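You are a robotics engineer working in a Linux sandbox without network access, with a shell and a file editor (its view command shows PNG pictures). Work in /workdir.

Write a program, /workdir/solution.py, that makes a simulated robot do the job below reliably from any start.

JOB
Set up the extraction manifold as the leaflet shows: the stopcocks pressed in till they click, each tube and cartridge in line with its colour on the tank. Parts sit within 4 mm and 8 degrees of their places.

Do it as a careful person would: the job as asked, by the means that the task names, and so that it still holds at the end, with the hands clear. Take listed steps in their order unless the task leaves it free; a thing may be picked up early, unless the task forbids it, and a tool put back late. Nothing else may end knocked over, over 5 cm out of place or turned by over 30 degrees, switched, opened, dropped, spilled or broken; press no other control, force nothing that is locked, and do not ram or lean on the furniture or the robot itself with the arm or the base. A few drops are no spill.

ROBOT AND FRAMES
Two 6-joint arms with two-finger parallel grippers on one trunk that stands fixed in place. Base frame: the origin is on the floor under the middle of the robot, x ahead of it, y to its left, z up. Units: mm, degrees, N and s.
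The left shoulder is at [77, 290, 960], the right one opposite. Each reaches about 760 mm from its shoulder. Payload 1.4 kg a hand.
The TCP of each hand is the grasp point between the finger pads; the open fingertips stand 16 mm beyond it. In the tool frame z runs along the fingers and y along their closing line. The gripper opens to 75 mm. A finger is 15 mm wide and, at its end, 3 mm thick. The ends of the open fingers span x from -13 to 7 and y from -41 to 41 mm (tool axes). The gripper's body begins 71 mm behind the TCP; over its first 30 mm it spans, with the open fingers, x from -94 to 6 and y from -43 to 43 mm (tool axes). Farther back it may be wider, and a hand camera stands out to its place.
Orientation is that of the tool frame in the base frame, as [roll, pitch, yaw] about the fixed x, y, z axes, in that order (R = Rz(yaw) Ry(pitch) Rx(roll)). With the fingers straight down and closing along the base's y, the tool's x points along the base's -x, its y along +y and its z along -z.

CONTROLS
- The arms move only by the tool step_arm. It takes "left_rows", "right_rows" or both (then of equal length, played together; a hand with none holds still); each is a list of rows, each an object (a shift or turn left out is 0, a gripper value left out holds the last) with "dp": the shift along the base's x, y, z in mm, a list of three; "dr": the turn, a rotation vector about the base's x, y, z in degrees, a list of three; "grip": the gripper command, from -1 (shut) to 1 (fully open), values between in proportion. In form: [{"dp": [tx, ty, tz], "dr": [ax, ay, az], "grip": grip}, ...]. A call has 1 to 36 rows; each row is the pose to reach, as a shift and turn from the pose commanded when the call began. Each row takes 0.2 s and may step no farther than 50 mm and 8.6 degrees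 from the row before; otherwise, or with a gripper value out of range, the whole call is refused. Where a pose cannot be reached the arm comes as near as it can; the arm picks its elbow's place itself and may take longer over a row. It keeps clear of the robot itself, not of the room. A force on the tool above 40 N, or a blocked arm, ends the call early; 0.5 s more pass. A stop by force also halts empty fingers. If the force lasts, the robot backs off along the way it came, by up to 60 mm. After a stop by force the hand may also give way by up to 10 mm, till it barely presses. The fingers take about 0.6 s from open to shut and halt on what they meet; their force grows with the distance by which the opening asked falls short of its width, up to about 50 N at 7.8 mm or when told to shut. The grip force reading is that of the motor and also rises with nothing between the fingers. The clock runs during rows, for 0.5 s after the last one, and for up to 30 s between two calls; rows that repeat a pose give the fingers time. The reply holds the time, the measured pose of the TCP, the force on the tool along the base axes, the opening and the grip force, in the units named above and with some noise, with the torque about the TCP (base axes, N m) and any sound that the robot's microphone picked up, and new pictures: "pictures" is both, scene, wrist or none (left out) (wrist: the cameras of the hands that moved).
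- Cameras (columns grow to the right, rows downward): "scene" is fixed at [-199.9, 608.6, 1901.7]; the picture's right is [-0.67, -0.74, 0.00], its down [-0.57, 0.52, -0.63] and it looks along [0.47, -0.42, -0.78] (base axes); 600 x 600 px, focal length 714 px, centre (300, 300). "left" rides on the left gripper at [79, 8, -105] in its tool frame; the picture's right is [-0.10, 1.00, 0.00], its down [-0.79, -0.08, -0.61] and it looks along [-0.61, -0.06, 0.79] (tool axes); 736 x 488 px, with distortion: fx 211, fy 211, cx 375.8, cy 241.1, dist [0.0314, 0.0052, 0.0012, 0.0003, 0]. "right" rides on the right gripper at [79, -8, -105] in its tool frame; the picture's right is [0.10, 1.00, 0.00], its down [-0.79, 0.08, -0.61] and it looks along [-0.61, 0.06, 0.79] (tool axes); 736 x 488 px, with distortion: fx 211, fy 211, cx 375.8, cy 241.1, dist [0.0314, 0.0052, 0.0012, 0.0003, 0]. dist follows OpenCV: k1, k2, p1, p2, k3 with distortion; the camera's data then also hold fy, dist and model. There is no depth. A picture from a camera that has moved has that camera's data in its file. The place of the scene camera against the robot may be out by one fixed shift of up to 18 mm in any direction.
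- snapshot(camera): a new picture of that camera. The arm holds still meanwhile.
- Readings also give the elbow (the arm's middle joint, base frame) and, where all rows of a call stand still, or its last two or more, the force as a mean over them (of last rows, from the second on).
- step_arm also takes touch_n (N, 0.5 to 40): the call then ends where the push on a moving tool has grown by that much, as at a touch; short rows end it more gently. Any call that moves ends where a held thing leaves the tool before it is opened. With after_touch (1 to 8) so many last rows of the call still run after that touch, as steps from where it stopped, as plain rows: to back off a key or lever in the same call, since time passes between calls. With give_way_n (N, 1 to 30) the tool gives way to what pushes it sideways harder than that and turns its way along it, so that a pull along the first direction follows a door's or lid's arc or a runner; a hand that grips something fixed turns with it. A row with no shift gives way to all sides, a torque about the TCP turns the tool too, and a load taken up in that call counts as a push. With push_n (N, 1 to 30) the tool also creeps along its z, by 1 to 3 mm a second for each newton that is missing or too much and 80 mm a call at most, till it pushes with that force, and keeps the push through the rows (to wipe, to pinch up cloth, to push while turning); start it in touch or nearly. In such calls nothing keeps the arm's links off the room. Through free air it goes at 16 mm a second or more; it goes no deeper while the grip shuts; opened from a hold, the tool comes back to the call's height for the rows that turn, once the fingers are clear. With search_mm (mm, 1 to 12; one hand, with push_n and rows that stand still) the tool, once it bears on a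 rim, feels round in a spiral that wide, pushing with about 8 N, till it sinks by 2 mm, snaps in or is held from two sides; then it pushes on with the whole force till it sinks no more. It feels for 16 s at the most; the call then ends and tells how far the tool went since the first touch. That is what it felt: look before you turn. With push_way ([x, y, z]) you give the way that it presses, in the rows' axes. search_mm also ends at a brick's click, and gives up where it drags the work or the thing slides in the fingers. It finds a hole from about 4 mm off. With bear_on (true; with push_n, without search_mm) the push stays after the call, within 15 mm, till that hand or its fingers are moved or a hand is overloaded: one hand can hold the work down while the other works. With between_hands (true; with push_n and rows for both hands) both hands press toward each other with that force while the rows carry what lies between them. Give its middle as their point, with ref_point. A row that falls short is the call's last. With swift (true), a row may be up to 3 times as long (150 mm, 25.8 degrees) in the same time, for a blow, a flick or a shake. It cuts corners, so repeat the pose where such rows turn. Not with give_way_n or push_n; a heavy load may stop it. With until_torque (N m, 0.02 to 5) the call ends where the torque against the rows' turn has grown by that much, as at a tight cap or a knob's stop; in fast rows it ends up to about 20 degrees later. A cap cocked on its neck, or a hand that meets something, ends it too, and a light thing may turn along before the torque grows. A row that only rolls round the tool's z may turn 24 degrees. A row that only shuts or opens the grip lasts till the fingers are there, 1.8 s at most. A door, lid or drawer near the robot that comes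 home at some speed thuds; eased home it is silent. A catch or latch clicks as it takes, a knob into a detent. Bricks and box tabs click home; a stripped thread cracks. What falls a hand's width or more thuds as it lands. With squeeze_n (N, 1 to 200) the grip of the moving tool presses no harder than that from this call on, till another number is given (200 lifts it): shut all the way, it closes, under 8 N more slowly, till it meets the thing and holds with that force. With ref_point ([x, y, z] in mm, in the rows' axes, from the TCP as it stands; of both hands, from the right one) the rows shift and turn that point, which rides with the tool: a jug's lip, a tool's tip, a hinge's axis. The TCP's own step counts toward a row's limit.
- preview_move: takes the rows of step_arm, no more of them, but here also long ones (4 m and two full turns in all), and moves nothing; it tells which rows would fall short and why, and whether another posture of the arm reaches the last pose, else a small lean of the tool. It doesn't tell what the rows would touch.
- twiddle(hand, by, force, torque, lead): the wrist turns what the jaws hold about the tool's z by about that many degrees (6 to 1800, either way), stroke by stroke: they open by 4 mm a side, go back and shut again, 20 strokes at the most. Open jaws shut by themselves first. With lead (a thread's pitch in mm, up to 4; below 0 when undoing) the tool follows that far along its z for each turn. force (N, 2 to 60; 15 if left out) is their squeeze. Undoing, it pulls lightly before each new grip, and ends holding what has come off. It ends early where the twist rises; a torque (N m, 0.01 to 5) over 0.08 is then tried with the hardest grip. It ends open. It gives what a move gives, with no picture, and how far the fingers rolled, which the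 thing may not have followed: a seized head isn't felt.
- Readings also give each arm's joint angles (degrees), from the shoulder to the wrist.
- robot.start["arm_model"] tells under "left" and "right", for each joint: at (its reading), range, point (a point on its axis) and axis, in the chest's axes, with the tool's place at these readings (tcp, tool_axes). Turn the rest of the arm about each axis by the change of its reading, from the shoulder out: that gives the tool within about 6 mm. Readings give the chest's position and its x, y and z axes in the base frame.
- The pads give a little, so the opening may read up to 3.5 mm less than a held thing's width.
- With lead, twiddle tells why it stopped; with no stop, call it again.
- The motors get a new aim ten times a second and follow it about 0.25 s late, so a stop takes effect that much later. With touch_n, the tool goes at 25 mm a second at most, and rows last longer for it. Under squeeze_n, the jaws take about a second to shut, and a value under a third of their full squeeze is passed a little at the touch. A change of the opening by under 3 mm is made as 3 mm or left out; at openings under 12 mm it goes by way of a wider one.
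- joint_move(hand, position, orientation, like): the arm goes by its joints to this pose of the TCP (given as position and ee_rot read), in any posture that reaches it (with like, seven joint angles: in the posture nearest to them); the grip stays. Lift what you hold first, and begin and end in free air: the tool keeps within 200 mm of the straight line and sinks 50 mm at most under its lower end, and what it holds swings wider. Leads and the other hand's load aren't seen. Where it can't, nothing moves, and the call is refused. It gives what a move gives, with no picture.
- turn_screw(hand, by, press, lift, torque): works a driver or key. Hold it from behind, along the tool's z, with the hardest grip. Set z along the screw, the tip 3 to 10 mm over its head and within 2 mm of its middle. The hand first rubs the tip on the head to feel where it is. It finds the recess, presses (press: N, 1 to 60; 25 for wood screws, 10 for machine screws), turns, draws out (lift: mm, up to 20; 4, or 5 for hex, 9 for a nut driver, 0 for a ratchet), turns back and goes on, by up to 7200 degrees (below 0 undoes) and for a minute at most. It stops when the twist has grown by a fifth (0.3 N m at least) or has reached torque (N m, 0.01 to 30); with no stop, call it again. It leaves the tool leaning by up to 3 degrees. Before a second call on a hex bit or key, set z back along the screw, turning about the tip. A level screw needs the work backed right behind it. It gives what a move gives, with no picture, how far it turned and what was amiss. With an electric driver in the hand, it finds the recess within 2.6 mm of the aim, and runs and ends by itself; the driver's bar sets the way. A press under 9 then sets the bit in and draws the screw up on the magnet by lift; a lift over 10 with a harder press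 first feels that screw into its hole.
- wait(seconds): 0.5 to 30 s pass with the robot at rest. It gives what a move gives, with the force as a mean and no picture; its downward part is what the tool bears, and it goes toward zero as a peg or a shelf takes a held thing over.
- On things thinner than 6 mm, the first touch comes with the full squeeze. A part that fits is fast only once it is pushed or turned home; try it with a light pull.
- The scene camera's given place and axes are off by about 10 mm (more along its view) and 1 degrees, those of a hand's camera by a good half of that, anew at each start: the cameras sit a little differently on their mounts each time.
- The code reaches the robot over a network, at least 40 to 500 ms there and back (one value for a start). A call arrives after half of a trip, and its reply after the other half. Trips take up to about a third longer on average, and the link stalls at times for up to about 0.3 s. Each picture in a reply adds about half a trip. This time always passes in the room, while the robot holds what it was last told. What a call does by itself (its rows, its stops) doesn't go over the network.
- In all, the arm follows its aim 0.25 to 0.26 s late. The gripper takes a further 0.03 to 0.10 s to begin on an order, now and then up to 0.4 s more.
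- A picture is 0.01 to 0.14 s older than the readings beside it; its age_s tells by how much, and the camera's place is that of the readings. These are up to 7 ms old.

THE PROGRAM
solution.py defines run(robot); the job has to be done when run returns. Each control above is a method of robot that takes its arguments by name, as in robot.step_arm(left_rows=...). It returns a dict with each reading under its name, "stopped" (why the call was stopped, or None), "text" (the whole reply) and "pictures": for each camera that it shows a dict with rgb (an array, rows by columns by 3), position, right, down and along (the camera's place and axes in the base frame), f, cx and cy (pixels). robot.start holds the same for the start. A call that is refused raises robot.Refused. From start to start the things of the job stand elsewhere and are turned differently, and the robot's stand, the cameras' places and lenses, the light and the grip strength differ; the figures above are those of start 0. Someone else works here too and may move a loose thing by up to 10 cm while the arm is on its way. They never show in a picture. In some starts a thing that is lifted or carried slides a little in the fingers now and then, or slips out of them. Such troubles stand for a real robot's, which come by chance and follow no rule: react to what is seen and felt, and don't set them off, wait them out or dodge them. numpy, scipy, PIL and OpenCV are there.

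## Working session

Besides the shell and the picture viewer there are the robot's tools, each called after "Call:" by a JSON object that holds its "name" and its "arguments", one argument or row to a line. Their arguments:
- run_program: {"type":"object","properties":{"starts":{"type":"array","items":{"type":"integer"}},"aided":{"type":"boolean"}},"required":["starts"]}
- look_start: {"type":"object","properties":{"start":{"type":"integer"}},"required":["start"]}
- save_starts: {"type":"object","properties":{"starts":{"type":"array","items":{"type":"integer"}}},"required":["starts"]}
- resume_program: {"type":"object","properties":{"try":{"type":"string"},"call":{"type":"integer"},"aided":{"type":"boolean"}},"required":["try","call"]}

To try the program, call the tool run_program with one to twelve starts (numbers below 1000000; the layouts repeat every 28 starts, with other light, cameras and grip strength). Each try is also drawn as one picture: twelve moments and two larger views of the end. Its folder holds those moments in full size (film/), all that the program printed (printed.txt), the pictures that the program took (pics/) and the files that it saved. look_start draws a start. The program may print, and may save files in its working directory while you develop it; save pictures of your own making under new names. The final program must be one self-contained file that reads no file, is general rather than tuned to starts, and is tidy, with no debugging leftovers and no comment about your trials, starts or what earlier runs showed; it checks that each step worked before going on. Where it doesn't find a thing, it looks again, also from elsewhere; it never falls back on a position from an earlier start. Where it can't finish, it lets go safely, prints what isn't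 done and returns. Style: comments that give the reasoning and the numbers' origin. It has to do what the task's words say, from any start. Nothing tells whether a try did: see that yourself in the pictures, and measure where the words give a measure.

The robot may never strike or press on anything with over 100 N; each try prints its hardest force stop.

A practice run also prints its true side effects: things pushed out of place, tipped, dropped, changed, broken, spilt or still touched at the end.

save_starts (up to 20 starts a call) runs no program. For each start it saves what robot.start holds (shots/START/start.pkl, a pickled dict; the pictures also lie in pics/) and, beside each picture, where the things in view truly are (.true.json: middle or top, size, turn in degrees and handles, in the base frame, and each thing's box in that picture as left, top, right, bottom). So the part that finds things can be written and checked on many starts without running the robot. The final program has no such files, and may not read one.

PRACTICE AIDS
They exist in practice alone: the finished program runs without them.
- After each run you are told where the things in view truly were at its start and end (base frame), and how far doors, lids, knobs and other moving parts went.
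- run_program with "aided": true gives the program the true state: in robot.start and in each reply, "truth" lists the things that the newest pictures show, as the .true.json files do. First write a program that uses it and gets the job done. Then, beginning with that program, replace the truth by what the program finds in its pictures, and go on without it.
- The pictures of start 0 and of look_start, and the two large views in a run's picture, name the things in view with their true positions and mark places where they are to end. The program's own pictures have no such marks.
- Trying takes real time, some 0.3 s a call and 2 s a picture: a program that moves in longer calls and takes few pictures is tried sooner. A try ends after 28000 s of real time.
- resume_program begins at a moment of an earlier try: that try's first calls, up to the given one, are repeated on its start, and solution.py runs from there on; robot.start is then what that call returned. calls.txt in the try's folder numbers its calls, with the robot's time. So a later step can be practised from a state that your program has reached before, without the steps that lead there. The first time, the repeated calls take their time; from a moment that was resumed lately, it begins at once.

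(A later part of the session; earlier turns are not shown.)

```bash
cd /workdir; ls; ls runs | tail -20; wc -l src/*.py; cat mk.sh; cat src/a_head.py src/b_shape.py
```

```text
__pycache__
dev
mk.sh
pics
runs
shots
solution.py
src
start0
tmp
011_start3
011_start5
011_start6
011_start7
011_start8
011_start9
012_start12
012_start14
013_start15
013_start16
013_start17
013_start18
013_start19
013_start20
013_start21
013_start22
013_start23
013_start24
013_start25
013_start26
   78 src/a_head.py
  205 src/b_shape.py
  149 src/c_things.py
  429 src/d_world.py
  174 src/e_hand.py
  415 src/f_job.py
 1450 total
#!/bin/sh
cd /workdir; cat src/*.py > solution.py; for f in "$@"; do cat dev/$f.py >> solution.py; done; python -m py_compile solution.py && wc -l solution.py
import cv2
import numpy as np
from scipy.linalg import block_diag
from scipy.ndimage import grey_dilation
from scipy.spatial import ConvexHull
from scipy.spatial.transform import Rotation

X, Y, Z = np.eye(3)
norm = np.linalg.norm


class Setback(Exception):
    """A step has gone wrong. Looking again and trying anew may mend it."""


# ---------------------------------------------------------------- poses

def pose(position=(0, 0, 0), degrees=(0, 0, 0)):
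    """The matrix of a position and a rotation vector, or a stack of them."""
    shape = np.shape(degrees)
    T = np.zeros(np.broadcast_shapes(np.shape(position), shape)[:-1] + (4, 4))
    T[..., :3, :3] = Rotation.from_rotvec(np.radians(degrees).reshape(-1, 3)).as_matrix().reshape(shape + (3,))
    T[..., :3, 3], T[..., 3, 3] = position, 1
    return T


def frame(position, axes):
    """The pose whose axes are the given columns, squared up."""
    return pose(position, Rotation.from_matrix(axes).as_rotvec(degrees=True))


def turn_of(T):
    return Rotation.from_matrix(T[..., :3, :3]).as_rotvec(degrees=True)


def inverse(T):
    return np.linalg.inv(T)


def apply(T, points):
    return np.asarray(points, float) @ np.swapaxes(T[..., :3, :3], -1, -2) + (T[:3, 3] if T.ndim == 2 else T[:, None, :3, 3])


def difference(T, start):
    """The shift and the turn, both in the base's axes, that lead from start to T."""
    return np.concatenate([T[..., :3, 3] - start[..., :3, 3], turn_of(T @ inverse(start))], -1)


def moved(T, step):
    """T after a shift and a turn about its own origin, both in the base's axes; or after each of many."""
    step = np.asarray(step, float)
    return pose(T[..., :3, 3] + step[..., :3], step[..., 3:]) @ pose(-T[..., :3, 3]) @ T


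def raised(T, height):
    return pose(np.multiply.outer(height, Z)) @ T


def heading_of(v):
    return np.degrees(np.arctan2(v[..., 1], v[..., 0]))


def unit(v):
    return v / (norm(v, axis=-1, keepdims=True) + 1e-12)


def twists(position, axes):
    """What a mm along each axis and a degree about each do: columns of (speed at the origin, spin)."""
    (x, y, z), columns = position, np.zeros((6, 6))
    columns[:3, :3], columns[3:, 3:] = axes[:3, :3], np.radians(axes[:3, :3])
    columns[:3, 3:] = [[0, -z, y], [z, 0, -x], [-y, x, 0]] @ columns[3:, 3:]
    return columns


def grid(*axes):
    return np.stack(np.meshgrid(*axes, indexing="ij"), -1).reshape(-1, len(axes))


# ---------------------------------------------------------------- shapes

# How the inside of an edge compares with what lies beyond it in a picture.
LIGHT, DARK, VIVID, ANY = range(4)
# What a spot on a thing looks like. COLOURED is any of the first three.
BLUE, GREEN, YELLOW, RED, COLOURED, WHITE, BLACK = range(7)
COLOUR_NAMES = ["blue", "green", "yellow"]


class Shape:
    """A thing as edges to measure, marks to find it by, and convex solids that hide and obstruct."""

    def __init__(self, spacing=4.1):
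        self.spacing = spacing
        self.edges = np.zeros((0, 16))   # place, tangent, outward, seen face, hidden face, tone
        self.flanks = np.zeros((0, 5))   # point of an upright cylinder's axis, radius, tone
        self.marks = []                  # place, look, and 1 if the place has that look or -1 if it lacks it
        self.solids = []                 # hull, planes, whether opaque

    def mark(self, xs, ys, z, look, sign=1):
        self.marks += [(np.array([x, y, z], float), look, sign) for x in xs for y in ys]

    def edge(self, place, tangent, outward, seen, hidden, tone):
        columns = [np.broadcast_to(v, place.shape) for v in (place, tangent, outward, seen, hidden)]
        self.edges = np.vstack([self.edges, np.column_stack(columns + [np.full(len(place), tone)])])

    def solid(self, corners, opaque=True):
        hull = ConvexHull(np.array(corners, float))
        self.solids.append((hull, np.unique(hull.equations.round(6), axis=0), opaque))

    def line(self, a, b, outward, seen, hidden, tone, trim=1.5):
        a, b = np.array(a, float), np.array(b, float)
        length = norm(b - a)
        if length > 2 * trim:
            along = np.linspace(trim, length - trim, int(length / self.spacing) + 2)
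            self.edge(a + np.outer(along, unit(b - a)), unit(b - a), outward, seen, hidden, tone)

    def spokes(self, radius, axes=(X, Y)):
        angles = np.linspace(0, 2 * np.pi, max(12, int(7 * radius / self.spacing)), endpoint=False)
        return np.outer(np.cos(angles), axes[0]) + np.outer(np.sin(angles), axes[1])

    def box(self, x, y, z, tone=None, trim=6.0, opaque=True, foot=True):
        """Of a box only the outline counts: the edges between a seen and a hidden face, short of round corners.

        Without foot, the lower edges are left out: what stands on a surface meets it in its own shadow."""
        spans = np.array([x, y, z], float)
        self.solid(grid(*spans), opaque)
        for k in range(3 if tone is not None else 0):
            i, j = (k + 1) % 3, (k + 2) % 3
            for high_i, high_j in np.ndindex(2, 2):
                ends = np.zeros((2, 3))
                ends[:, k], ends[:, i], ends[:, j] = spans[k], spans[i, high_i], spans[j, high_j]
                one, other = np.eye(3)[i] * (2 * high_i - 1), np.eye(3)[j] * (2 * high_j - 1)
                if trim < 2 or k < 2 and (foot or ends[0, 2] == z[1]):
                    self.line(*ends, one + other, one, other, tone, trim)
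                    self.line(*ends, one + other, other, one, tone, trim)

    def cylinder(self, z, radius, tone=None, rims="", x=0, y=0, opaque=True):
        """An upright cylinder. Rims: t, b the outline of its top and bottom; n the top's near arc."""
        axis, out = np.array([x, y, 0.0]), self.spokes(radius)
        self.solid([axis + h * Z + radius * spoke for spoke in self.spokes(0) for h in z], opaque)
        if tone is None:
            return
        low, high = (axis + h * Z + radius * out for h in z)
        along = np.cross(Z, out)
        if "t" in rims:
            self.edge(high, along, out + Z, Z, out, tone)
        if "n" in rims:
            self.edge(high, along, Z, out, -out, tone)
        if "b" in rims:
            self.edge(low, along, -Z, out, -out, tone)
        heights = np.linspace(z[0] + 1.5, z[1] - 1.5, int((z[1] - z[0]) / self.spacing * 1.5) + 1)
        self.flanks = np.vstack([self.flanks, [(x, y, h, radius, tone) for h in heights]])

    def disc(self, centre, radius, tone, axes=(X, Y)):
        out, face = self.spokes(radius, axes), np.cross(*axes)
        self.edge(np.array(centre) + radius * out, np.cross(face, out), out, face, -face, tone)

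    def outline(self, eye):
        """The edge points that face the eye, as rows of place, tangent, outward direction and tone."""
        sight = unit(eye - self.edges[:, :3])
        facing = ((self.edges[:, 9:12] * sight).sum(1) > 0.2) & ((self.edges[:, 12:15] * sight).sum(1) < 0)
        rows = [self.edges[facing][:, np.r_[:9, 15]]]
        axis, radius, tone = np.split(self.flanks, [3, 4], axis=1)
        level = (eye - axis) * (1, 1, 0)
        near = np.minimum(radius / (norm(level, axis=1, keepdims=True) + 1e-9), 0.99)
        for sign in (1, -1):
            side = near * unit(level) + sign * np.sqrt(1 - near ** 2) * np.cross(Z, unit(level))
            rows.append(np.hstack([axis + radius * side, np.broadcast_to(Z, side.shape), side, tone]))
        return np.vstack(rows)

    def hides(self, eye, points, margins):
        """Which points lie behind a solid, seen from the eye, with the solids grown by each point's margin."""
        hidden = np.zeros(len(points), bool)
        rays = (points - eye).T
        for _, planes, opaque in self.solids:
            if opaque:
                rate = planes[:, :3] @ rays + 1e-9
                cross = (margins - (planes[:, :3] @ eye + planes[:, 3])[:, None]) / rate
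                hidden |= np.where(rate < 0, cross, 0).max(0) < np.where(rate > 0, cross, 1).min(0).clip(max=1)
        return hidden

    def skin(self, spacing):
        """Points all over the solids, about that far apart."""
        points = []
        for hull, _, _ in self.solids:
            for corners in hull.points[hull.simplices]:
                n = int(norm(corners - np.roll(corners, 1, 0), axis=1).max() / spacing) + 1
                points += [np.array([i, j, n - i - j]) / n @ corners for i in range(n + 1) for j in range(n + 1 - i)]
        points = np.array(points)
        return points[np.unique((points / spacing * (1.3, 4, 1.3)).round(), axis=0, return_index=True)[1]]

    def distance(self, points, enough):
        """How far each point is outside the solids, or at least `enough`."""
        nearest = np.full(len(points), float(enough))
        for hull, planes, _ in self.solids:
            near = ((points > hull.min_bound - enough) & (points < hull.max_bound + enough)).all(1)
            to_faces = (points[near] @ planes[:, :3].T + planes[:, 3]).max(1)
            nearest[near] = np.minimum(nearest[near], to_faces)
        return nearest


# ---------------------------------------------------------------- pictures

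class Picture:
    GREY = np.array([125, 130, 131], np.float32)    # the table's colour in a picture in which white has no cast

    def __init__(self, data):
        self.rgb = np.array(data["rgb"], np.float32)
        self.size = np.array(self.rgb.shape[1::-1])
        self.focus = np.array([data["f"], data.get("fy", data["f"])])
        self.middle = np.array([data["cx"], data["cy"]])
        self.distortion = data.get("dist", np.zeros(5))
        self.looks = None

    def pixels(self, points):
        """Pixels of points in the camera's frame, by OpenCV's lens model."""
        depth = np.maximum(points[..., 2], 1.0)
        x, y = points[..., 0] / depth, points[..., 1] / depth
        k1, k2, p1, p2, k3 = self.distortion
        r = x * x + y * y
        gain = 1 + r * (k1 + r * (k2 + r * k3))
        bent = np.stack([x * gain + 2 * p1 * x * y + p2 * (r + 2 * x * x),
                         y * gain + 2 * p2 * x * y + p1 * (r + 2 * y * y)], -1)
        return np.clip(bent * self.focus + self.middle, -1e4, 1e4)

    def shows(self, pixels, margin=6):
        return ((pixels > margin) & (pixels < self.size - 1 - margin)).all(-1)

    def sample(self, pixels):
        """Colours at an array of rows by columns of pixels."""
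        return cv2.remap(self.rgb, pixels.astype(np.float32), None, cv2.INTER_CUBIC, borderMode=cv2.BORDER_REPLICATE)

    def classify(self, grey):
        """Evens out exposure and cast by the table's grey, and notes how much each pixel has each look, from 0 to 1."""
        self.rgb *= self.GREY / grey
        red, green, blue = np.moveaxis(self.rgb / self.GREY, 2, 0)
        high, low = np.maximum(np.maximum(red, green), blue), np.minimum(np.minimum(red, green), blue)
        leads = [blue - np.maximum(red, green), green - np.maximum(red, blue),
                 np.minimum(red, green) - blue - 1.2 * np.abs(red - green) + 0.3 * np.maximum(red - green, 0),
                 red - 1.3 * np.maximum(green, blue)]
        hues = [np.clip((lead / (high + 0.15) - 0.1) / 0.12, 0, 1) for lead in leads]
        # White parts are about twice as bright as the table, the black ones half as bright.
        self.looks = np.array(hues + [np.maximum.reduce(hues[:3]), np.clip((low - 1.25) / 0.3, 0, 1),
                                      np.clip((0.8 - high) / 0.2, 0, 1)], np.float32)

    def trace(self, pixels, normals, tones, reach):
        """Walks along each normal in half pixels. Returns the steps and, at each, the picture's slope, the contrast
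        of an edge of the wanted tone (0 for none), and whether the inside is the lighter side."""
        steps = np.arange(-reach - 3, reach + 3.1, 0.5)
        line = pixels[:, None] + steps[:, None] * normals[:, None]
        beside = normals[:, None, ::-1] * (1, -1)
        profile = sum(self.sample(line + k * beside) for k in (-1, 0, 1)) / 3
        slope = norm(profile[:, 4:-2] - profile[:, 2:-4], axis=2)
        inside, outside = profile[:, :-6], profile[:, 6:]
        lighter = inside.mean(2) - outside.mean(2)
        # Burnt-out white would take on a tint from the evening out.
        richer = np.ptp(inside.clip(max=220), axis=2) - np.ptp(outside.clip(max=220), axis=2)
        contrast = np.choose(tones[:, None], [lighter, -lighter, np.where(richer > 17, richer, 0), np.abs(lighter)])
        peak = np.zeros(slope.shape, bool)
        peak[:, 1:-1] = (slope[:, 1:-1] > slope[:, :-2]) & (slope[:, 1:-1] >= slope[:, 2:])
        # A step of 10 grey levels stands clear of the grain; one of 60 is as good as any.
        return steps[3:-3], slope, peak * (contrast > 10) * np.minimum(contrast, 60), np.sign(lighter)

    def find_edges(self, pixels, normals, tones, spread):
        """For each expected edge point: how far along its normal the picture has it (NaN for nowhere), and
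        whether it is lighter inside. Spread is how far off the expectation may be, in pixels."""
        steps, slope, contrast, lighter = self.trace(pixels, normals, tones, min(2.5 * spread.max(), 40))
        score = contrast * np.exp(-0.5 * (steps / spread[:, None]) ** 2)
        rows, best = np.arange(len(pixels)), np.clip(score.argmax(1), 1, len(steps) - 2)
        before, at, after = (slope[rows, best + k] for k in (-1, 0, 1))
        offset = steps[best] + 0.25 * (before - after) / np.minimum(before - 2 * at + after, -1e-6)
        found = (score[rows, best] > 0) & (np.abs(steps[best]) < 2.5 * spread)
        return np.where(found, offset, np.nan), lighter[rows, best]

    def support(self, pixels, normals, tones, shifts):
        """For each row of shifts along the normals, how well the edge points would then lie on the picture's edges.

        An edge counts for more where it is the only one far and wide, as the borders of a coloured band are."""
        steps, _, contrast, _ = self.trace(pixels, normals, tones, 40)
        near = grey_dilation(np.minimum(contrast / 40, 1), structure=-(np.arange(-5, 6)[None] / 5) ** 2)
        evidence = np.log1p(near / (0.1 + near.mean(1, keepdims=True)))
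        columns = np.clip(2 * (shifts - steps[0]) + 0.5, 0, len(steps) - 1).astype(int)
        return evidence[np.arange(len(pixels)), columns].sum(1)
```

```bash
cd /workdir; cat src/c_things.py src/d_world.py
```

```text
# ---------------------------------------------------------------- the things of the job
# All sizes were measured on the parts. Each thing's origin is under its middle; as the robot sees it, its x points
# to the right and its y away. Only the make of the things is known here; where they are is found in the pictures.

TABLE = 740.0                               # the bench's nominal height; the arms' bases are measured against it
PORTS = np.array([-94, -64, -34, 34, 64, 94.0])   # labels, rack holes and lid ports, along x
SLOTS = np.arange(-100, 101, 40.0)          # the places on the two boards
MAT = 8.0                                   # a board's thickness
LABEL_Y, LABEL_Z = -42.5, 62.7
TANK_FLOOR, TANK_RIM = 8.0, 125.0
RACK_FLOOR, RACK_TOP = 6.2, 62.0
LID_SEAT, LID_UNDERSIDE, PORT_TOP = 97.0, 29.5, 46.6
COCK_ROW, COCK_FOOT, COCK_TIP, COCK_TOP = -65.0, 4.0, 8.0, 32.0
CARTRIDGE_TIP = 8.0


def tank_shape():
    """Glass gives no sure edges, so the tank is measured by its six labels and its gauge."""
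    shape = Shape()
    for x in PORTS:
        corners = np.array([x, LABEL_Y, LABEL_Z]) + np.array([(-1, 0, -1), (1, 0, -1), (1, 0, 1), (-1, 0, 1)]) * (11.4, 0, 10.45)
        for k, outward in enumerate((-Z, X, Z, -X)):
            shape.line(corners[k], corners[(k + 1) % 4], outward, -Y, Y, VIVID, 3)
        shape.box((x - 11.4, x + 11.4), (LABEL_Y, -41.5), (40, 73.1))
    shape.disc((0, -67.9, 27), 18.3, LIGHT, (X, Z))
    shape.solid([(0, y, 27) + 20 * spoke for spoke in shape.spokes(0, (X, Z)) for y in (-67.9, -42)])
    shape.box((118, 141), (-6, 6), (46, 58))
    for side in (-1, 1):
        shape.box((-118, 118), sorted((36 * side, 42 * side)), (0, TANK_RIM), opaque=False)
        shape.box(sorted((112 * side, 118 * side)), (-42, 42), (0, TANK_RIM), opaque=False)
    shape.mark(PORTS, [LABEL_Y], LABEL_Z, COLOURED)
    shape.mark([-124, 0, 124], [LABEL_Y], LABEL_Z, COLOURED, -1)
    shape.mark([-64, 64], [LABEL_Y], LABEL_Z + 24, COLOURED, -1)
    shape.mark([0], [-55], 47, BLACK)
    return shape


def rack_shape():
    shape = Shape()
    shape.box((-107.9, 107.9), (-21, 21), (RACK_TOP - 3, RACK_TOP), LIGHT, 7)
    shape.box((-107.9, 107.9), (-21, 21), (22, 26))
    shape.box((-108.1, 108.1), (-30.1, 30.1), (1.4, 6.4), LIGHT, 7)
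    shape.cylinder((RACK_TOP, 108.5), 6.9, ANY, "tb")
    for x in PORTS:
        shape.disc((x, 0, RACK_TOP), 8.65, DARK)
    shape.mark([-100, -79, -49, -20, 20, 49, 79, 100], [-15, 15], RACK_TOP, WHITE)
    shape.mark([-100, -60, -20, 20, 60, 100], [31], RACK_TOP, WHITE, -1)
    shape.mark([-122, 122], [0, 15], RACK_TOP, WHITE, -1)
    shape.mark([0], [0], 85, WHITE, -1)
    return shape


def lid_shape():
    shape = Shape()
    shape.box((-133.3, 133.3), (-45.4, 45.4), (LID_UNDERSIDE, 38), LIGHT, 4)
    shape.cylinder((38, 63.5), 11.9, DARK, "tb")
    for x in PORTS:
        shape.cylinder((38, PORT_TOP), 6, DARK, "tb", x)
        shape.disc((x, 0, PORT_TOP), 2.6, DARK)
    for x, y in grid((-126, 126), (-30, 30)):
        shape.cylinder((0, LID_UNDERSIDE), 3, x=x, y=y)
    shape.mark([-124, -62, 0, 62, 124], [-37, 37], 38, WHITE)
    shape.mark([-124, -62, 0, 62, 124], [-60, 54], 38, WHITE, -1)
    shape.mark([-146, 146], [-30, 30], 38, WHITE, -1)
    shape.mark([-6, 0, 6], [0], 55, WHITE, -1)
    return shape


def tube_board_shape():
    shape = Shape(6.1)
    shape.box((-138.9, 138.9), (-179.3, 28.8), (0, MAT), VIVID, foot=False)
    shape.box((-120.3, 120.3), (-17.3, 17.3), (MAT, MAT + 39.9), LIGHT, foot=False)
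    shape.mark([-114, -40, 40, 114], [-11], MAT + 40, WHITE)
    shape.mark([-120, -80, -40, 0, 40, 80, 120], [0], MAT + 80, COLOURED, -1)
    return shape


def cartridge_board_shape():
    shape = Shape(6.1)
    shape.box((-123.9, 123.9), (-84.7, 153.3), (0, MAT), VIVID, foot=False)
    shape.box((-118.2, 118.2), (-16, 16), (MAT, MAT + 36.1), LIGHT, foot=False)
    shape.box((-116, 116), (COCK_ROW - 11, COCK_ROW + 11), (MAT, MAT + 12.6), LIGHT, foot=False)
    shape.mark([-112, -40, 40, 112], [-10], MAT + 36, WHITE)
    shape.mark([-112, -40, 40, 112], [COCK_ROW], MAT + 12.6, WHITE)
    shape.mark([-120, -80, -40, 0, 40, 80, 120], [0], MAT + 55, COLOURED, -1)
    return shape


def tube_shape():
    shape = Shape()
    shape.cylinder((64.3, 96.5), 8.1, VIVID, "nb")
    shape.cylinder((0, 100), 8)
    shape.mark([0], [0], 76, COLOURED)
    return shape


def stopcock_shape():
    shape = Shape(3.1)
    shape.cylinder((COCK_TIP, COCK_TOP), 6.2, LIGHT, "t")
    shape.cylinder((0, COCK_TIP), 2.1, ANY)
    shape.disc((0, 0, COCK_TOP), 2.45, DARK)
    shape.box((-1.4, 1.4), (-13.8, -8.1), (9.9, 22.9), VIVID, 1)
    shape.mark([0], [-11], 17, RED)
    return shape


def cartridge_shape():
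    shape = Shape()
    shape.cylinder((39.2, 69.5), 7.9, VIVID, "nb")
    shape.cylinder((73, 75), 9.8)
    shape.disc((0, 0, 75), 9.8, LIGHT)
    shape.cylinder((CARTRIDGE_TIP, 24), 7.7, ANY)
    shape.cylinder((24, 39.2), 7.7)
    shape.cylinder((0, CARTRIDGE_TIP), 2.1, ANY)
    shape.mark([0], [0], 49, COLOURED)
    return shape


# The outline of a finger as its own camera sees it, from the outer side round the tip to the pad's far edge,
# in tool axes with y counted outward from the pad.
FINGER_OUTLINE = np.array([(7, 19.6, -45.1), (6.9, 13.4, -30.1), (6.3, 6.75, -12.5), (6.45, 3.5, 5.1), (5.85, 2.05, 15.4),
                           (4.6, -0.1, 15.5), (-5.3, -0.75, 13.4), (-27.1, 0, -11.4), (-49.15, 1.5, -36.8)])
OPEN = 75.0


def finger_shape(width):
    shape = Shape()
    sections = [[(x, y, z) for x in (6.5, far) for y in (0, thickness)]
                for z, far, thickness in ((16, -5, 2.5), (5, -14, 3.6), (-12, -28, 6.8), (-62, -75, 26))]
    for side in (1, -1):
        for upper, lower in zip(sections, sections[1:]):
            shape.solid((np.array(upper + lower) + width / 2 * Y) * (1, side, 1))
        outline = (FINGER_OUTLINE + width / 2 * Y) * (1, side, 1)
        # The outline was measured on the open hand and holds for that alone.
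        for a, b, outward in zip(outline, outline[1:], [Y] * 4 + [Z, Z - 2 * Y, -Y, -Y] if width > OPEN - 1 else []):
            shape.line(a, b, outward * (1, side, 1), X, -X, DARK, 1)
    return shape


def gripper_shape():
    """The gripper behind its fingers: the body, the wrist, and the camera on its stick."""
    shape = Shape()
    shape.box((-94, 10), (-50, 50), (-90, -60))
    shape.cylinder((-210, -90), 32, x=-44)
    shape.box((66, 102), (-24, 24), (-140, -103), opaque=False)
    shape.box((-15, 66), (-12, 12), (-160, -122), opaque=False)
    return shape


# ---------------------------------------------------------------- what is known, and how well

class Belief:
    """All that is not known exactly, as the mean and covariance of one Kalman filter."""

    def __init__(self):
        self.mean, self.cov = np.zeros(0), np.zeros((0, 0))

    def add(self, sigmas):
        self.cov = block_diag(self.cov, np.diag(np.square(sigmas)))
        self.mean = np.r_[self.mean, np.zeros(len(sigmas))]
        return slice(len(self.mean) - len(sigmas), len(self.mean))

    def loosen(self, slot, sigmas):
        self.cov[slot, slot] += np.diag(np.square(sigmas))

    def fade(self, slot, keep, sigmas):
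        """Keeps that share of what is known of a slot and fills up with fresh doubt."""
        self.mean[slot] *= keep
        self.cov[slot] *= keep
        self.cov[:, slot] *= keep
        self.loosen(slot, np.sqrt(1 - keep ** 2) * np.array(sigmas))


class Arm:
    """Where an arm's tool and camera truly are, given its readings.

    The readings are off by a shifted base, an offset in each joint, a sag that grows with each joint's load, and a
    small rest that changes as the arm moves. The filter learns all of these from the pictures."""

    REST = [0.6] * 3 + [0.1] * 3
    SOFTNESS = np.array([0, 0.03, 0.03, 0.35, 0.9, 0])     # degrees per N m
    STIFFNESS = np.array([200, 350, 200, 10, 10, 10])      # N m per radian by which a motor is kept from its aim
    MASSES = np.array([1.2, 0.85, 0.46, 0.35, 0.75])       # kg: upper arm, forearm, two wrist links, hand

    def __init__(self, belief, name, start):
        self.belief, self.name = belief, name
        model = start["arm_model"][name]
        self.joints = [k for k, (low, high) in enumerate(model["range"]) if high > low]
        self.zero, self.limits, points, axes = (np.array(model[key], float)[self.joints]
                                                for key in ("at", "range", "point", "axis"))
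        chest = frame(start["chest position"], np.transpose(start["chest axes"]))
        self.points, self.axes = apply(chest, points), unit(axes) @ chest[:3, :3].T
        self.home = chest @ frame(model["tcp"], np.transpose(model["tool_axes"]))
        self.base = belief.add([8, 5, 8, 0.4, 1, 0.2])
        self.offsets = belief.add([1.2, 1.2, 1.2, 2.6, 1.8, 3])
        self.softness = belief.add([0.001, 0.02, 0.02, 0.1, 0.4, 0.001])
        self.mount = belief.add([4, 4, 7, 0.5, 0.5, 0.5])
        self.rest = belief.add(self.REST)
        self.bloom = belief.add([0.15])     # pixels by which light spreads over an edge
        self.held, self.load = None, 0.0
        self.greys = []                     # the table's colour in each of its pictures
        self.reading = self.placed_for = None
        self.read(start)

    def read(self, reply):
        turn = Rotation.from_euler("xyz", reply[self.name + "_ee_rot"], degrees=True).as_rotvec(degrees=True)
        reading = pose(reply[self.name + "_position"], turn)
        if self.reading is not None:
            step = difference(reading, self.reading)
            # Gear play turns over within the first millimetres of a move; the remainder changes with the posture.
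            travel = norm(step[:3]) + 4 * norm(step[3:])
            self.belief.fade(self.rest, np.exp(-0.02 - 0.2 * np.tanh(travel / 4) - travel / 150), self.REST)
        self.reading = reading
        self.angles = np.array(reply[self.name + "_joint angles"], float)[self.joints]
        self.width = reply[self.name + "_width"]
        self.force = np.array(reply.get(self.name + "_mean force", reply[self.name + "_force"]))
        data = (reply.get("pictures") or {}).get(self.name)
        if data:
            self.lens = inverse(reading) @ frame(data["position"], np.transpose([data[k] for k in ("right", "down", "along")]))

    def links(self, angles):
        """For rows of joint angles: the tool's pose, and a point and the axis of each joint."""
        turns = pose(self.points, (angles - self.zero)[..., None] * self.axes) @ pose(-self.points)
        for k in range(1, 6):
            turns[:, k] = turns[:, k - 1] @ turns[:, k]
        axes = np.einsum("nkij,kj->nki", turns[..., :3, :3], self.axes)
        return turns[:, 5] @ self.home, np.einsum("nkij,kj->nki", turns[..., :3, :3], self.points) + turns[..., :3, 3], axes

    def torques(self, angles):
        tool, points, axes = self.links(angles)
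        centres = np.concatenate([(points[:, 1:4] + points[:, 2:5]) / 2, points[:, 5:],
                                  apply(tool, [(-44, 0, -110), (0, 0, 0)])], 1)
        weights = -9.81e-3 * np.outer(np.r_[self.MASSES, self.load], Z)
        moments = np.cross(centres[:, None] - points[:, :, None], weights)
        return np.einsum("njlk,njk,jl->nj", moments, axes, np.triu(np.ones((6, 6)), -1))

    def true_angles(self, angles):
        mean = self.belief.mean
        return angles + mean[self.offsets] + (self.SOFTNESS + mean[self.softness]) * self.torques(angles)

    def stand(self):
        return moved(pose(self.points[0]), self.belief.mean[self.base]) @ pose(-self.points[0])

    def error(self, angles):
        """What turns a read pose into the true one, at rows of joint angles."""
        return self.stand() @ self.links(self.true_angles(angles))[0] @ inverse(self.links(angles)[0])

    def place(self):
        """The tool's true pose, and its twist per unit of each unknown."""
        state = np.r_[self.belief.mean, self.angles, self.reading.ravel(), self.load].tobytes()
        if state != self.placed_for:
            angles, stand = self.angles[None], self.stand()
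            _, points, axes = self.links(self.true_angles(angles))
            points, spins = apply(stand, points[0]), np.radians(axes[0] @ stand[:3, :3].T)
            T = moved(self.error(angles)[0] @ self.reading, self.belief.mean[self.rest])
            rate = np.zeros((6, len(self.belief.mean)))
            rate[:, self.base] = twists(points[0], np.eye(3))
            rate[:, self.offsets] = np.hstack([np.cross(points, spins), spins]).T
            rate[:, self.softness] = rate[:, self.offsets] * self.torques(angles)
            rate[:, self.rest] = twists(T[:3, 3], np.eye(3))
            self.placed_for, self.placed = state, (T, rate)
        return self.placed[0].copy(), self.placed[1].copy()

    def pose(self):
        return self.place()[0]

    def camera(self):
        T, rate = self.place()
        T = T @ self.lens @ pose(*self.belief.mean[self.mount].reshape(2, 3))
        rate[:, self.mount] = twists(T[:3, 3], T)
        return T, rate

    def solve(self, goals):
        """The joint angles that bring the true tool to each goal, and by how many mm each is missed."""
        angles = np.tile(self.angles, (len(goals), 1))
        scale = np.array([1, 1, 1, 3.5, 3.5, 3.5])      # a degree counts as its arc at the hand's length
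        for k in range(24):
            if k in (0, 12):
                wanted = inverse(self.error(angles)) @ goals
            tool, points, axes = self.links(angles)
            miss = difference(wanted, tool) * scale
            rate = np.concatenate([np.cross(np.radians(axes), tool[:, None, :3, 3] - points), axes], 2) * scale
            step = np.linalg.solve(rate @ rate.swapaxes(1, 2) + 0.02 * np.eye(6), rate @ miss[..., None])[..., 0]
            step *= np.minimum(1, 20 / (np.abs(step).max(1, keepdims=True) + 1e-9))
            angles = np.clip(angles + step, self.limits[:, 0] + 3, self.limits[:, 1] - 3)
        return angles, norm(miss, axis=1)


class Thing:
    """A rigid thing that rests on the table, on another thing, or in a hand."""

    def __init__(self, world, name, shape, play=0.0):
        self.belief, self.name, self.shape = world.belief, name, shape
        self.play = play        # how many mm a touch may shift it on what it rests on
        self.slot = self.belief.add([0.02] * 6)
        self.parent, self.local = None, np.eye(4)
        self.found = False
        self.whereabouts = []   # while it is not found: where it may be, as arguments of put
        self.small = len(shape.marks) == 1              # mostly white or clear, and told by its one coloured piece
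        self.votes = np.zeros((len(shape.marks), 3))    # how blue, green and yellow its marks have looked
        world.things.append(self)

    def put(self, parent, local, sigmas):
        """Expects it at that pose on the parent, give or take that many mm and degrees along its own axes."""
< truncated lines 305-325 >
...lf.slot].reshape(2, 3))
        return self.parent.pose() @ T if self.parent else T

    def lose(self):
        """Gives up its place. Someone may have moved it by up to 100 mm, on the table or onto a board."""
        T = self.pose()
        if not self.small:
            level = pose(np.r_[T[:2, 3], TABLE + MAT / 2], heading_of(T[:3, 0]) * Z)
            self.whereabouts.insert(0, (None, level, [55, 55, 4, 1, 1, 20]))
        self.put(None, T, [0.02] * 6)
        self.found = False

    def carrier(self):
        """The arm that it moves with, if any."""
        return self.parent.carrier() if isinstance(self.parent, Thing) else self.parent

    def colour(self, mark=0):
        return self.votes[mark].argmax()

    def known(self):
        return self.found and (not isinstance(self.parent, Thing) or self.parent.known())


class World:
    """Fits the things' outlines to the pictures, and thereby the arms' errors too."""

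    def __init__(self):
        self.belief, self.things = Belief(), []
        self.random = np.random.default_rng(0)

    def obstacles(self, *but):
        """Shape and pose of all that is known, but for these things and the things of these hands."""
        return [(thing.shape, thing.pose()) for thing in self.things
                if thing.known() and thing not in but and thing.carrier() not in but]

    def hidden(self, eye, points, owners):
        """Which points, each on the thing with that index, cannot be seen from the eye."""
        hidden = np.zeros(len(points), bool)
        for index, thing in enumerate(self.things):
            if thing.known():
                back = inverse(thing.pose())
                hidden |= thing.shape.hides(apply(back, eye), apply(back, points), np.where(owners == index, -0.3, 0.5))
        return hidden

    def outlines(self, camera, picture, things):
        """For the edge points that the camera should see: owner, place, pixel, normal, tone, and how many pixels
        each moves along its normal per mm."""
        eye, back = camera[:3, 3], inverse(camera)
        rows = [np.zeros((0, 11))]
        for thing in things:
            T = thing.pose()
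            own = thing.shape.outline(apply(inverse(T), eye))
            rows.append(np.column_stack([apply(T, own[:, :3]), own[:, 3:6] @ T[:3, :3].T, own[:, 6:9] @ T[:3, :3].T,
                                         own[:, 9], np.full(len(own), self.things.index(thing))]))
        rows = np.vstack(rows)
        seen = apply(back, rows[:, :3])
        # Beyond 480 mm the parts are too few pixels wide to tell one edge from the next.
        rows = rows[(seen[:, 2] > 30) & (norm(seen, axis=1) < 480) & picture.shows(picture.pixels(seen))]
        rows = rows[~self.hidden(eye, rows[:, :3], rows[:, 10])]
        places = rows[:, :3]
        pixels = picture.pixels(apply(back, places))
        slopes = np.stack([(picture.pixels(apply(back, places + 0.1 * axis)) - pixels) / 0.1 for axis in (X, Y, Z)], 2)
        normals = unit(np.einsum("nij,nj->ni", slopes, rows[:, 3:6]))[:, ::-1] * (1, -1)
        normals *= np.sign(np.einsum("ni,nij,nj->n", normals, slopes, rows[:, 6:9]))[:, None]
        return rows[:, 10].astype(int), places, pixels, normals, rows[:, 9].astype(int), np.einsum("ni,nij->nj", normals, slopes)

    def fit(self, arm, picture, things, prior, widest):
        """One update of the filter, iterated from the present mean with a narrowing search for each edge.

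        Returns the new covariance and, for each thing, how many edge points were due and how many agree."""
        belief = self.belief
        information = inverse(belief.cov)
        for narrowing in (1, 0.8, 0.55, 0.35, 0.2, 0.1, 0.1):
            camera, camera_rate = arm.camera()
            owners, places, pixels, normals, tones, slopes = self.outlines(camera, picture, things)
            total, pull, tally = information.copy(), information @ (prior - belief.mean), {}
            for index in np.unique(owners):
                thing, own = self.things[index], owners == index
                rate = np.vstack([thing.place()[1] - camera_rate, np.eye(len(prior))[arm.bloom]])
                rows = np.column_stack([slopes[own], np.cross(places[own], slopes[own]), np.ones(own.sum())])
                doubt = np.sqrt(((rows @ (rate @ belief.cov @ rate.T)) * rows).sum(1))
                spread = np.hypot(np.minimum(1.3 * doubt, widest) * narrowing, 0.8)
                offsets, rows[:, 6] = picture.find_edges(pixels[own], normals[own], tones[own], spread)
                misses = np.nan_to_num(offsets - rows[:, 6] * belief.mean[arm.bloom], nan=1e3)
                noise = np.hypot(0.5 * spread, 0.2 * norm(slopes[own], axis=1))
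                # A thing's edge points share their errors: together they count as 30 at the most.
                weights = min(1, 30 / own.sum()) / (1 + (misses / noise) ** 2 / 2) ** 2 / noise ** 2
                total += rate.T @ (rows.T * weights @ rows) @ rate
                pull += rate.T @ (rows.T @ (weights * misses))
                telling = (tones[own] == VIVID) | (not thing.small)
                tally[thing] = (telling.sum(), (np.abs(misses) < 2 * noise)[telling].sum())
            belief.mean = belief.mean + np.linalg.solve(total, pull)
        cov = inverse(total)
        return (cov + cov.T) / 2, tally

    def doubt(self, arm, thing):
        """The shift and turn of a thing against a camera, per unit of each unknown, and their covariance."""
        T, rate = thing.place()
        rate = np.linalg.solve(twists(T[:3, 3], np.eye(3)), rate - arm.camera()[1])
        return rate, rate @ self.belief.cov @ rate.T

    def best_step(self, arm, picture, things, slot, steps):
        """Tries out steps of a slot's unknowns that are too long for the fit, which would catch on the wrong edges.

        Returns the one that suits the picture best, and whether it does so far better than staying."""
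        camera, camera_rate = arm.camera()
        _, places, pixels, normals, tones, slopes = self.outlines(camera, picture, things)
        if len(places) < 15:
            return np.zeros(6), False
        rows = np.column_stack([slopes, np.cross(places, slopes)]) @ (things[0].place()[1] - camera_rate)[:, slot]
        steps = np.vstack([np.zeros(6), steps])
        shifts = steps @ rows.T
        support = picture.support(pixels, normals, tones, shifts)
        best = (support - 0.1 * norm(steps, axis=1)).argmax()
        # What is within a pixel, the fit finds by itself.
        return steps[best], support[best] > 1.2 * support[(shifts ** 2).mean(1) < 1].max() + 4

    def jump(self, arm, picture, things, slot, steps):
        """Takes the best of these steps if it is clearly called for. Returns whether it was."""
        step, called_for = self.best_step(arm, picture, things, slot, steps)
        if called_for:
            self.belief.mean[slot] += step
            self.belief.cov[slot, slot] += np.outer(step, step) / 9
            self.belief.loosen(slot, 0.6 * steps.any(0))
        return called_for

    def absorb(self, arm, picture, skip):
        """Learns from all the things whose outlines can be foreseen well. Returns the share of each that agrees."""
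        eye, shares = arm.camera()[0][:3, 3], {}
        things = [thing for thing in self.things if thing.known() and thing not in skip and
                  np.sqrt(np.trace(self.doubt(arm, thing)[1][:3, :3])) < 0.04 * norm(thing.pose()[:3, 3] - eye)]
        # After a long move the arm may be up to 6 mm from where it is thought to be.
        self.jump(arm, picture, [thing for thing in things if not thing.carrier()], arm.rest,
                  grid(*[np.arange(-6, 7.0)] * 3, [0], [0], [0]))
        # A held part may have slid down in the fingers, or swung between them on touching something.
        for part in things:
            if part.carrier() and part is part.carrier().held:
                steps = grid(np.arange(-4, 25), np.arange(-4, 5), np.arange(-18, 19)) @ part.slips()
                for _ in range(3):
                    if not self.jump(arm, picture, [part], part.slot, steps):
                        break
        prior = self.belief.mean
        while True:
            self.belief.mean = prior
            cov, tally = self.fit(arm, picture, things, prior, 8)
            shares.update({thing: agree / due for thing, (due, agree) in tally.items() if due >= 10})
            # What has been moved would only mislead: fit again without it.
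            astray = [thing for thing in things if shares.get(thing, 1) < 0.35]
            if not astray:
                self.belief.cov = cov
                return shares
            things = [thing for thing in things if thing not in astray]

    def family(self, thing):
        return [thing] + [member for child in self.things if child.parent is thing and child.found
                          for member in self.family(child)]

    def guesses(self, arm, picture, thing, count):
        """The poses within its doubt at which a thing's marks suit the picture best, in the camera's frame."""
        T, back = thing.pose(), inverse(arm.camera()[0])
        marks = [(apply(inverse(T) @ member.pose(), place), look, sign)
                 for member in self.family(thing) for place, look, sign in member.shape.marks]
        kinds = [(look, sign) for _, look, sign in marks]
        maps = {look: cv2.GaussianBlur(picture.looks[look], (0, 0), 1.5) for look, _ in kinds}
        root = np.linalg.cholesky(self.doubt(arm, thing)[1])

        def score(draws):
            poses, total = (back @ moved(T, draws @ root.T))[:, :3], -0.002 * (draws ** 2).sum(1)
            for place, look, sign in marks:
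                pixels = picture.pixels(poses @ np.r_[place, 1])
                column, row = np.clip(pixels.round(), 0, picture.size - 1).astype(int).T
                total += sign * np.where(picture.shows(pixels), maps[look][row, column], 0.3) / kinds.count((look, sign)) ** 0.5
            return total

        draws = self.random.uniform(-2, 2, (count, 6))
        draws = draws[np.argsort(-score(draws))[:600]]
        # Each of the best climbs by itself, so that a row's likeness to itself one place on cannot win.
        for size in np.geomspace(8, 1, 12):
            trials = draws + self.random.normal(size=(12,) + draws.shape) * np.minimum(
                size * np.array([1, 1, 1, 0.5, 0.5, 0.5]) / np.diag(root), 0.5) * (np.arange(12) > 0)[:, None, None]
            scores = score(trials.reshape(-1, 6)).reshape(12, -1)
            draws = trials[scores.argmax(0), np.arange(len(draws))]
        steps, best = (draws @ root.T)[np.argsort(-scores.max(0))], []
        while len(steps) and len(best) < 3:
            best.append(back @ moved(T, steps[0]))
            steps = steps[norm((steps - steps[0]) * (1, 1, 0.3, 0.3, 0.3, 1), axis=1) > 10]
        return best

    def search(self, arm, picture, thing, count=150000):
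        """Looks for a thing anywhere within its doubt. Returns whether it was found."""
        belief, was_found = self.belief, thing.found
        prior, results = belief.mean, []
        thing.found = True
        for guess in self.guesses(arm, picture, thing, count):
            belief.mean = prior
            for _ in range(3):
                rate, cov = self.doubt(arm, thing)
                belief.mean = belief.mean + belief.cov @ rate.T @ np.linalg.solve(
                    cov, difference(arm.camera()[0] @ guess, thing.pose()))
            # The marks place it to within some 5 mm; its edges do the rest.
            for size in (5, 3, 2, 1):
                steps = self.random.normal(size=(3000, 6)) * size * (1, 1, 1, 0.4, 0.4, 0.4)
                belief.mean[thing.slot] += self.best_step(arm, picture, self.family(thing), thing.slot, steps)[0]
            cov, tally = self.fit(arm, picture, self.family(thing), prior, 2.5)
            due, agree = np.sum([(0, 0)] + list(tally.values()), 0)
            results.append((agree - (0.4 * due + 2 if thing.small else 0.55 * due + 8), belief.mean, cov))
        surplus, mean, cov = max(results, key=lambda result: result[0])
        belief.mean, belief.cov, thing.found = (mean, cov, True) if surplus > 0 else (prior, belief.cov, was_found)
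        return surplus > 0

    def seek(self, arm, picture, thing):
        """Searches round a thing's place or, if that is not known, at each of its whereabouts."""
        if thing.found:
            return self.search(arm, picture, thing)
        for place in thing.whereabouts:
            thing.put(*place)
            if self.search(arm, picture, thing):
                return True
        return False

    def see(self, arm, data):
        picture, back = Picture(data), inverse(arm.camera()[0])
        table = apply(back, grid(np.arange(330, 660, 15.0), np.arange(-400, 450, 15.0), [TABLE]))
        pixels = picture.pixels(table)
        pixels = pixels[picture.shows(pixels) & (table[:, 2] > 0)]
        if len(pixels) > 100 or not arm.greys:
            arm.greys.append(np.median(picture.sample(pixels[None])[0], 0))
        # The exposure changes from picture to picture, the cast does not. The boards are as red as the table.
        picture.classify(np.median([grey / grey[0] for grey in arm.greys], 0) * arm.greys[-1][0])
        return picture

    def read_marks(self, arm, picture):
        """Notes the colours of the labels and the bands. Returns the small parts whose colour shows where it should."""
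        camera, shown = arm.camera()[0], set()
        marks = [(thing, index, look, apply(thing.pose(), place)) for thing in self.things if thing.known()
                 for index, (place, look, sign) in enumerate(thing.shape.marks) if sign > 0 and look in (RED, COLOURED)]
        places = np.reshape([mark[3] for mark in marks], (-1, 3))
        pixels = picture.pixels(apply(inverse(camera), places))
        # The marks lie inside their parts, so the line of sight is tested from 10 mm beside them on.
        sights = camera[:3, 3] - places
        nearer = places + 10 * sights / norm(sights * (1, 1, 0.35), axis=1, keepdims=True)
        clear = picture.shows(pixels) & ~self.hidden(camera[:3, 3], nearer, np.full(len(places), -1))
        for k in np.flatnonzero(clear):
            (thing, index, look, place), (column, row) = marks[k], pixels[k].round().astype(int)
            red, green, blue = picture.rgb[row, column]
            # Yellow has half a lead in green and green half a lead in yellow, so the greatest lead tells all three.
            leads = np.array([2 * blue - red - green, 2 * green - red - blue, red + green - 2 * blue])
            thing.votes[index] += leads / (red + green + blue + 40) * (150 / norm(place - camera[:3, 3])) ** 2
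            if thing.small and picture.looks[look if look == RED else thing.colour(),
                                             row - 2:row + 3, column - 2:column + 3].max() > 0.7:
                shown.add(thing)
        return shown
```

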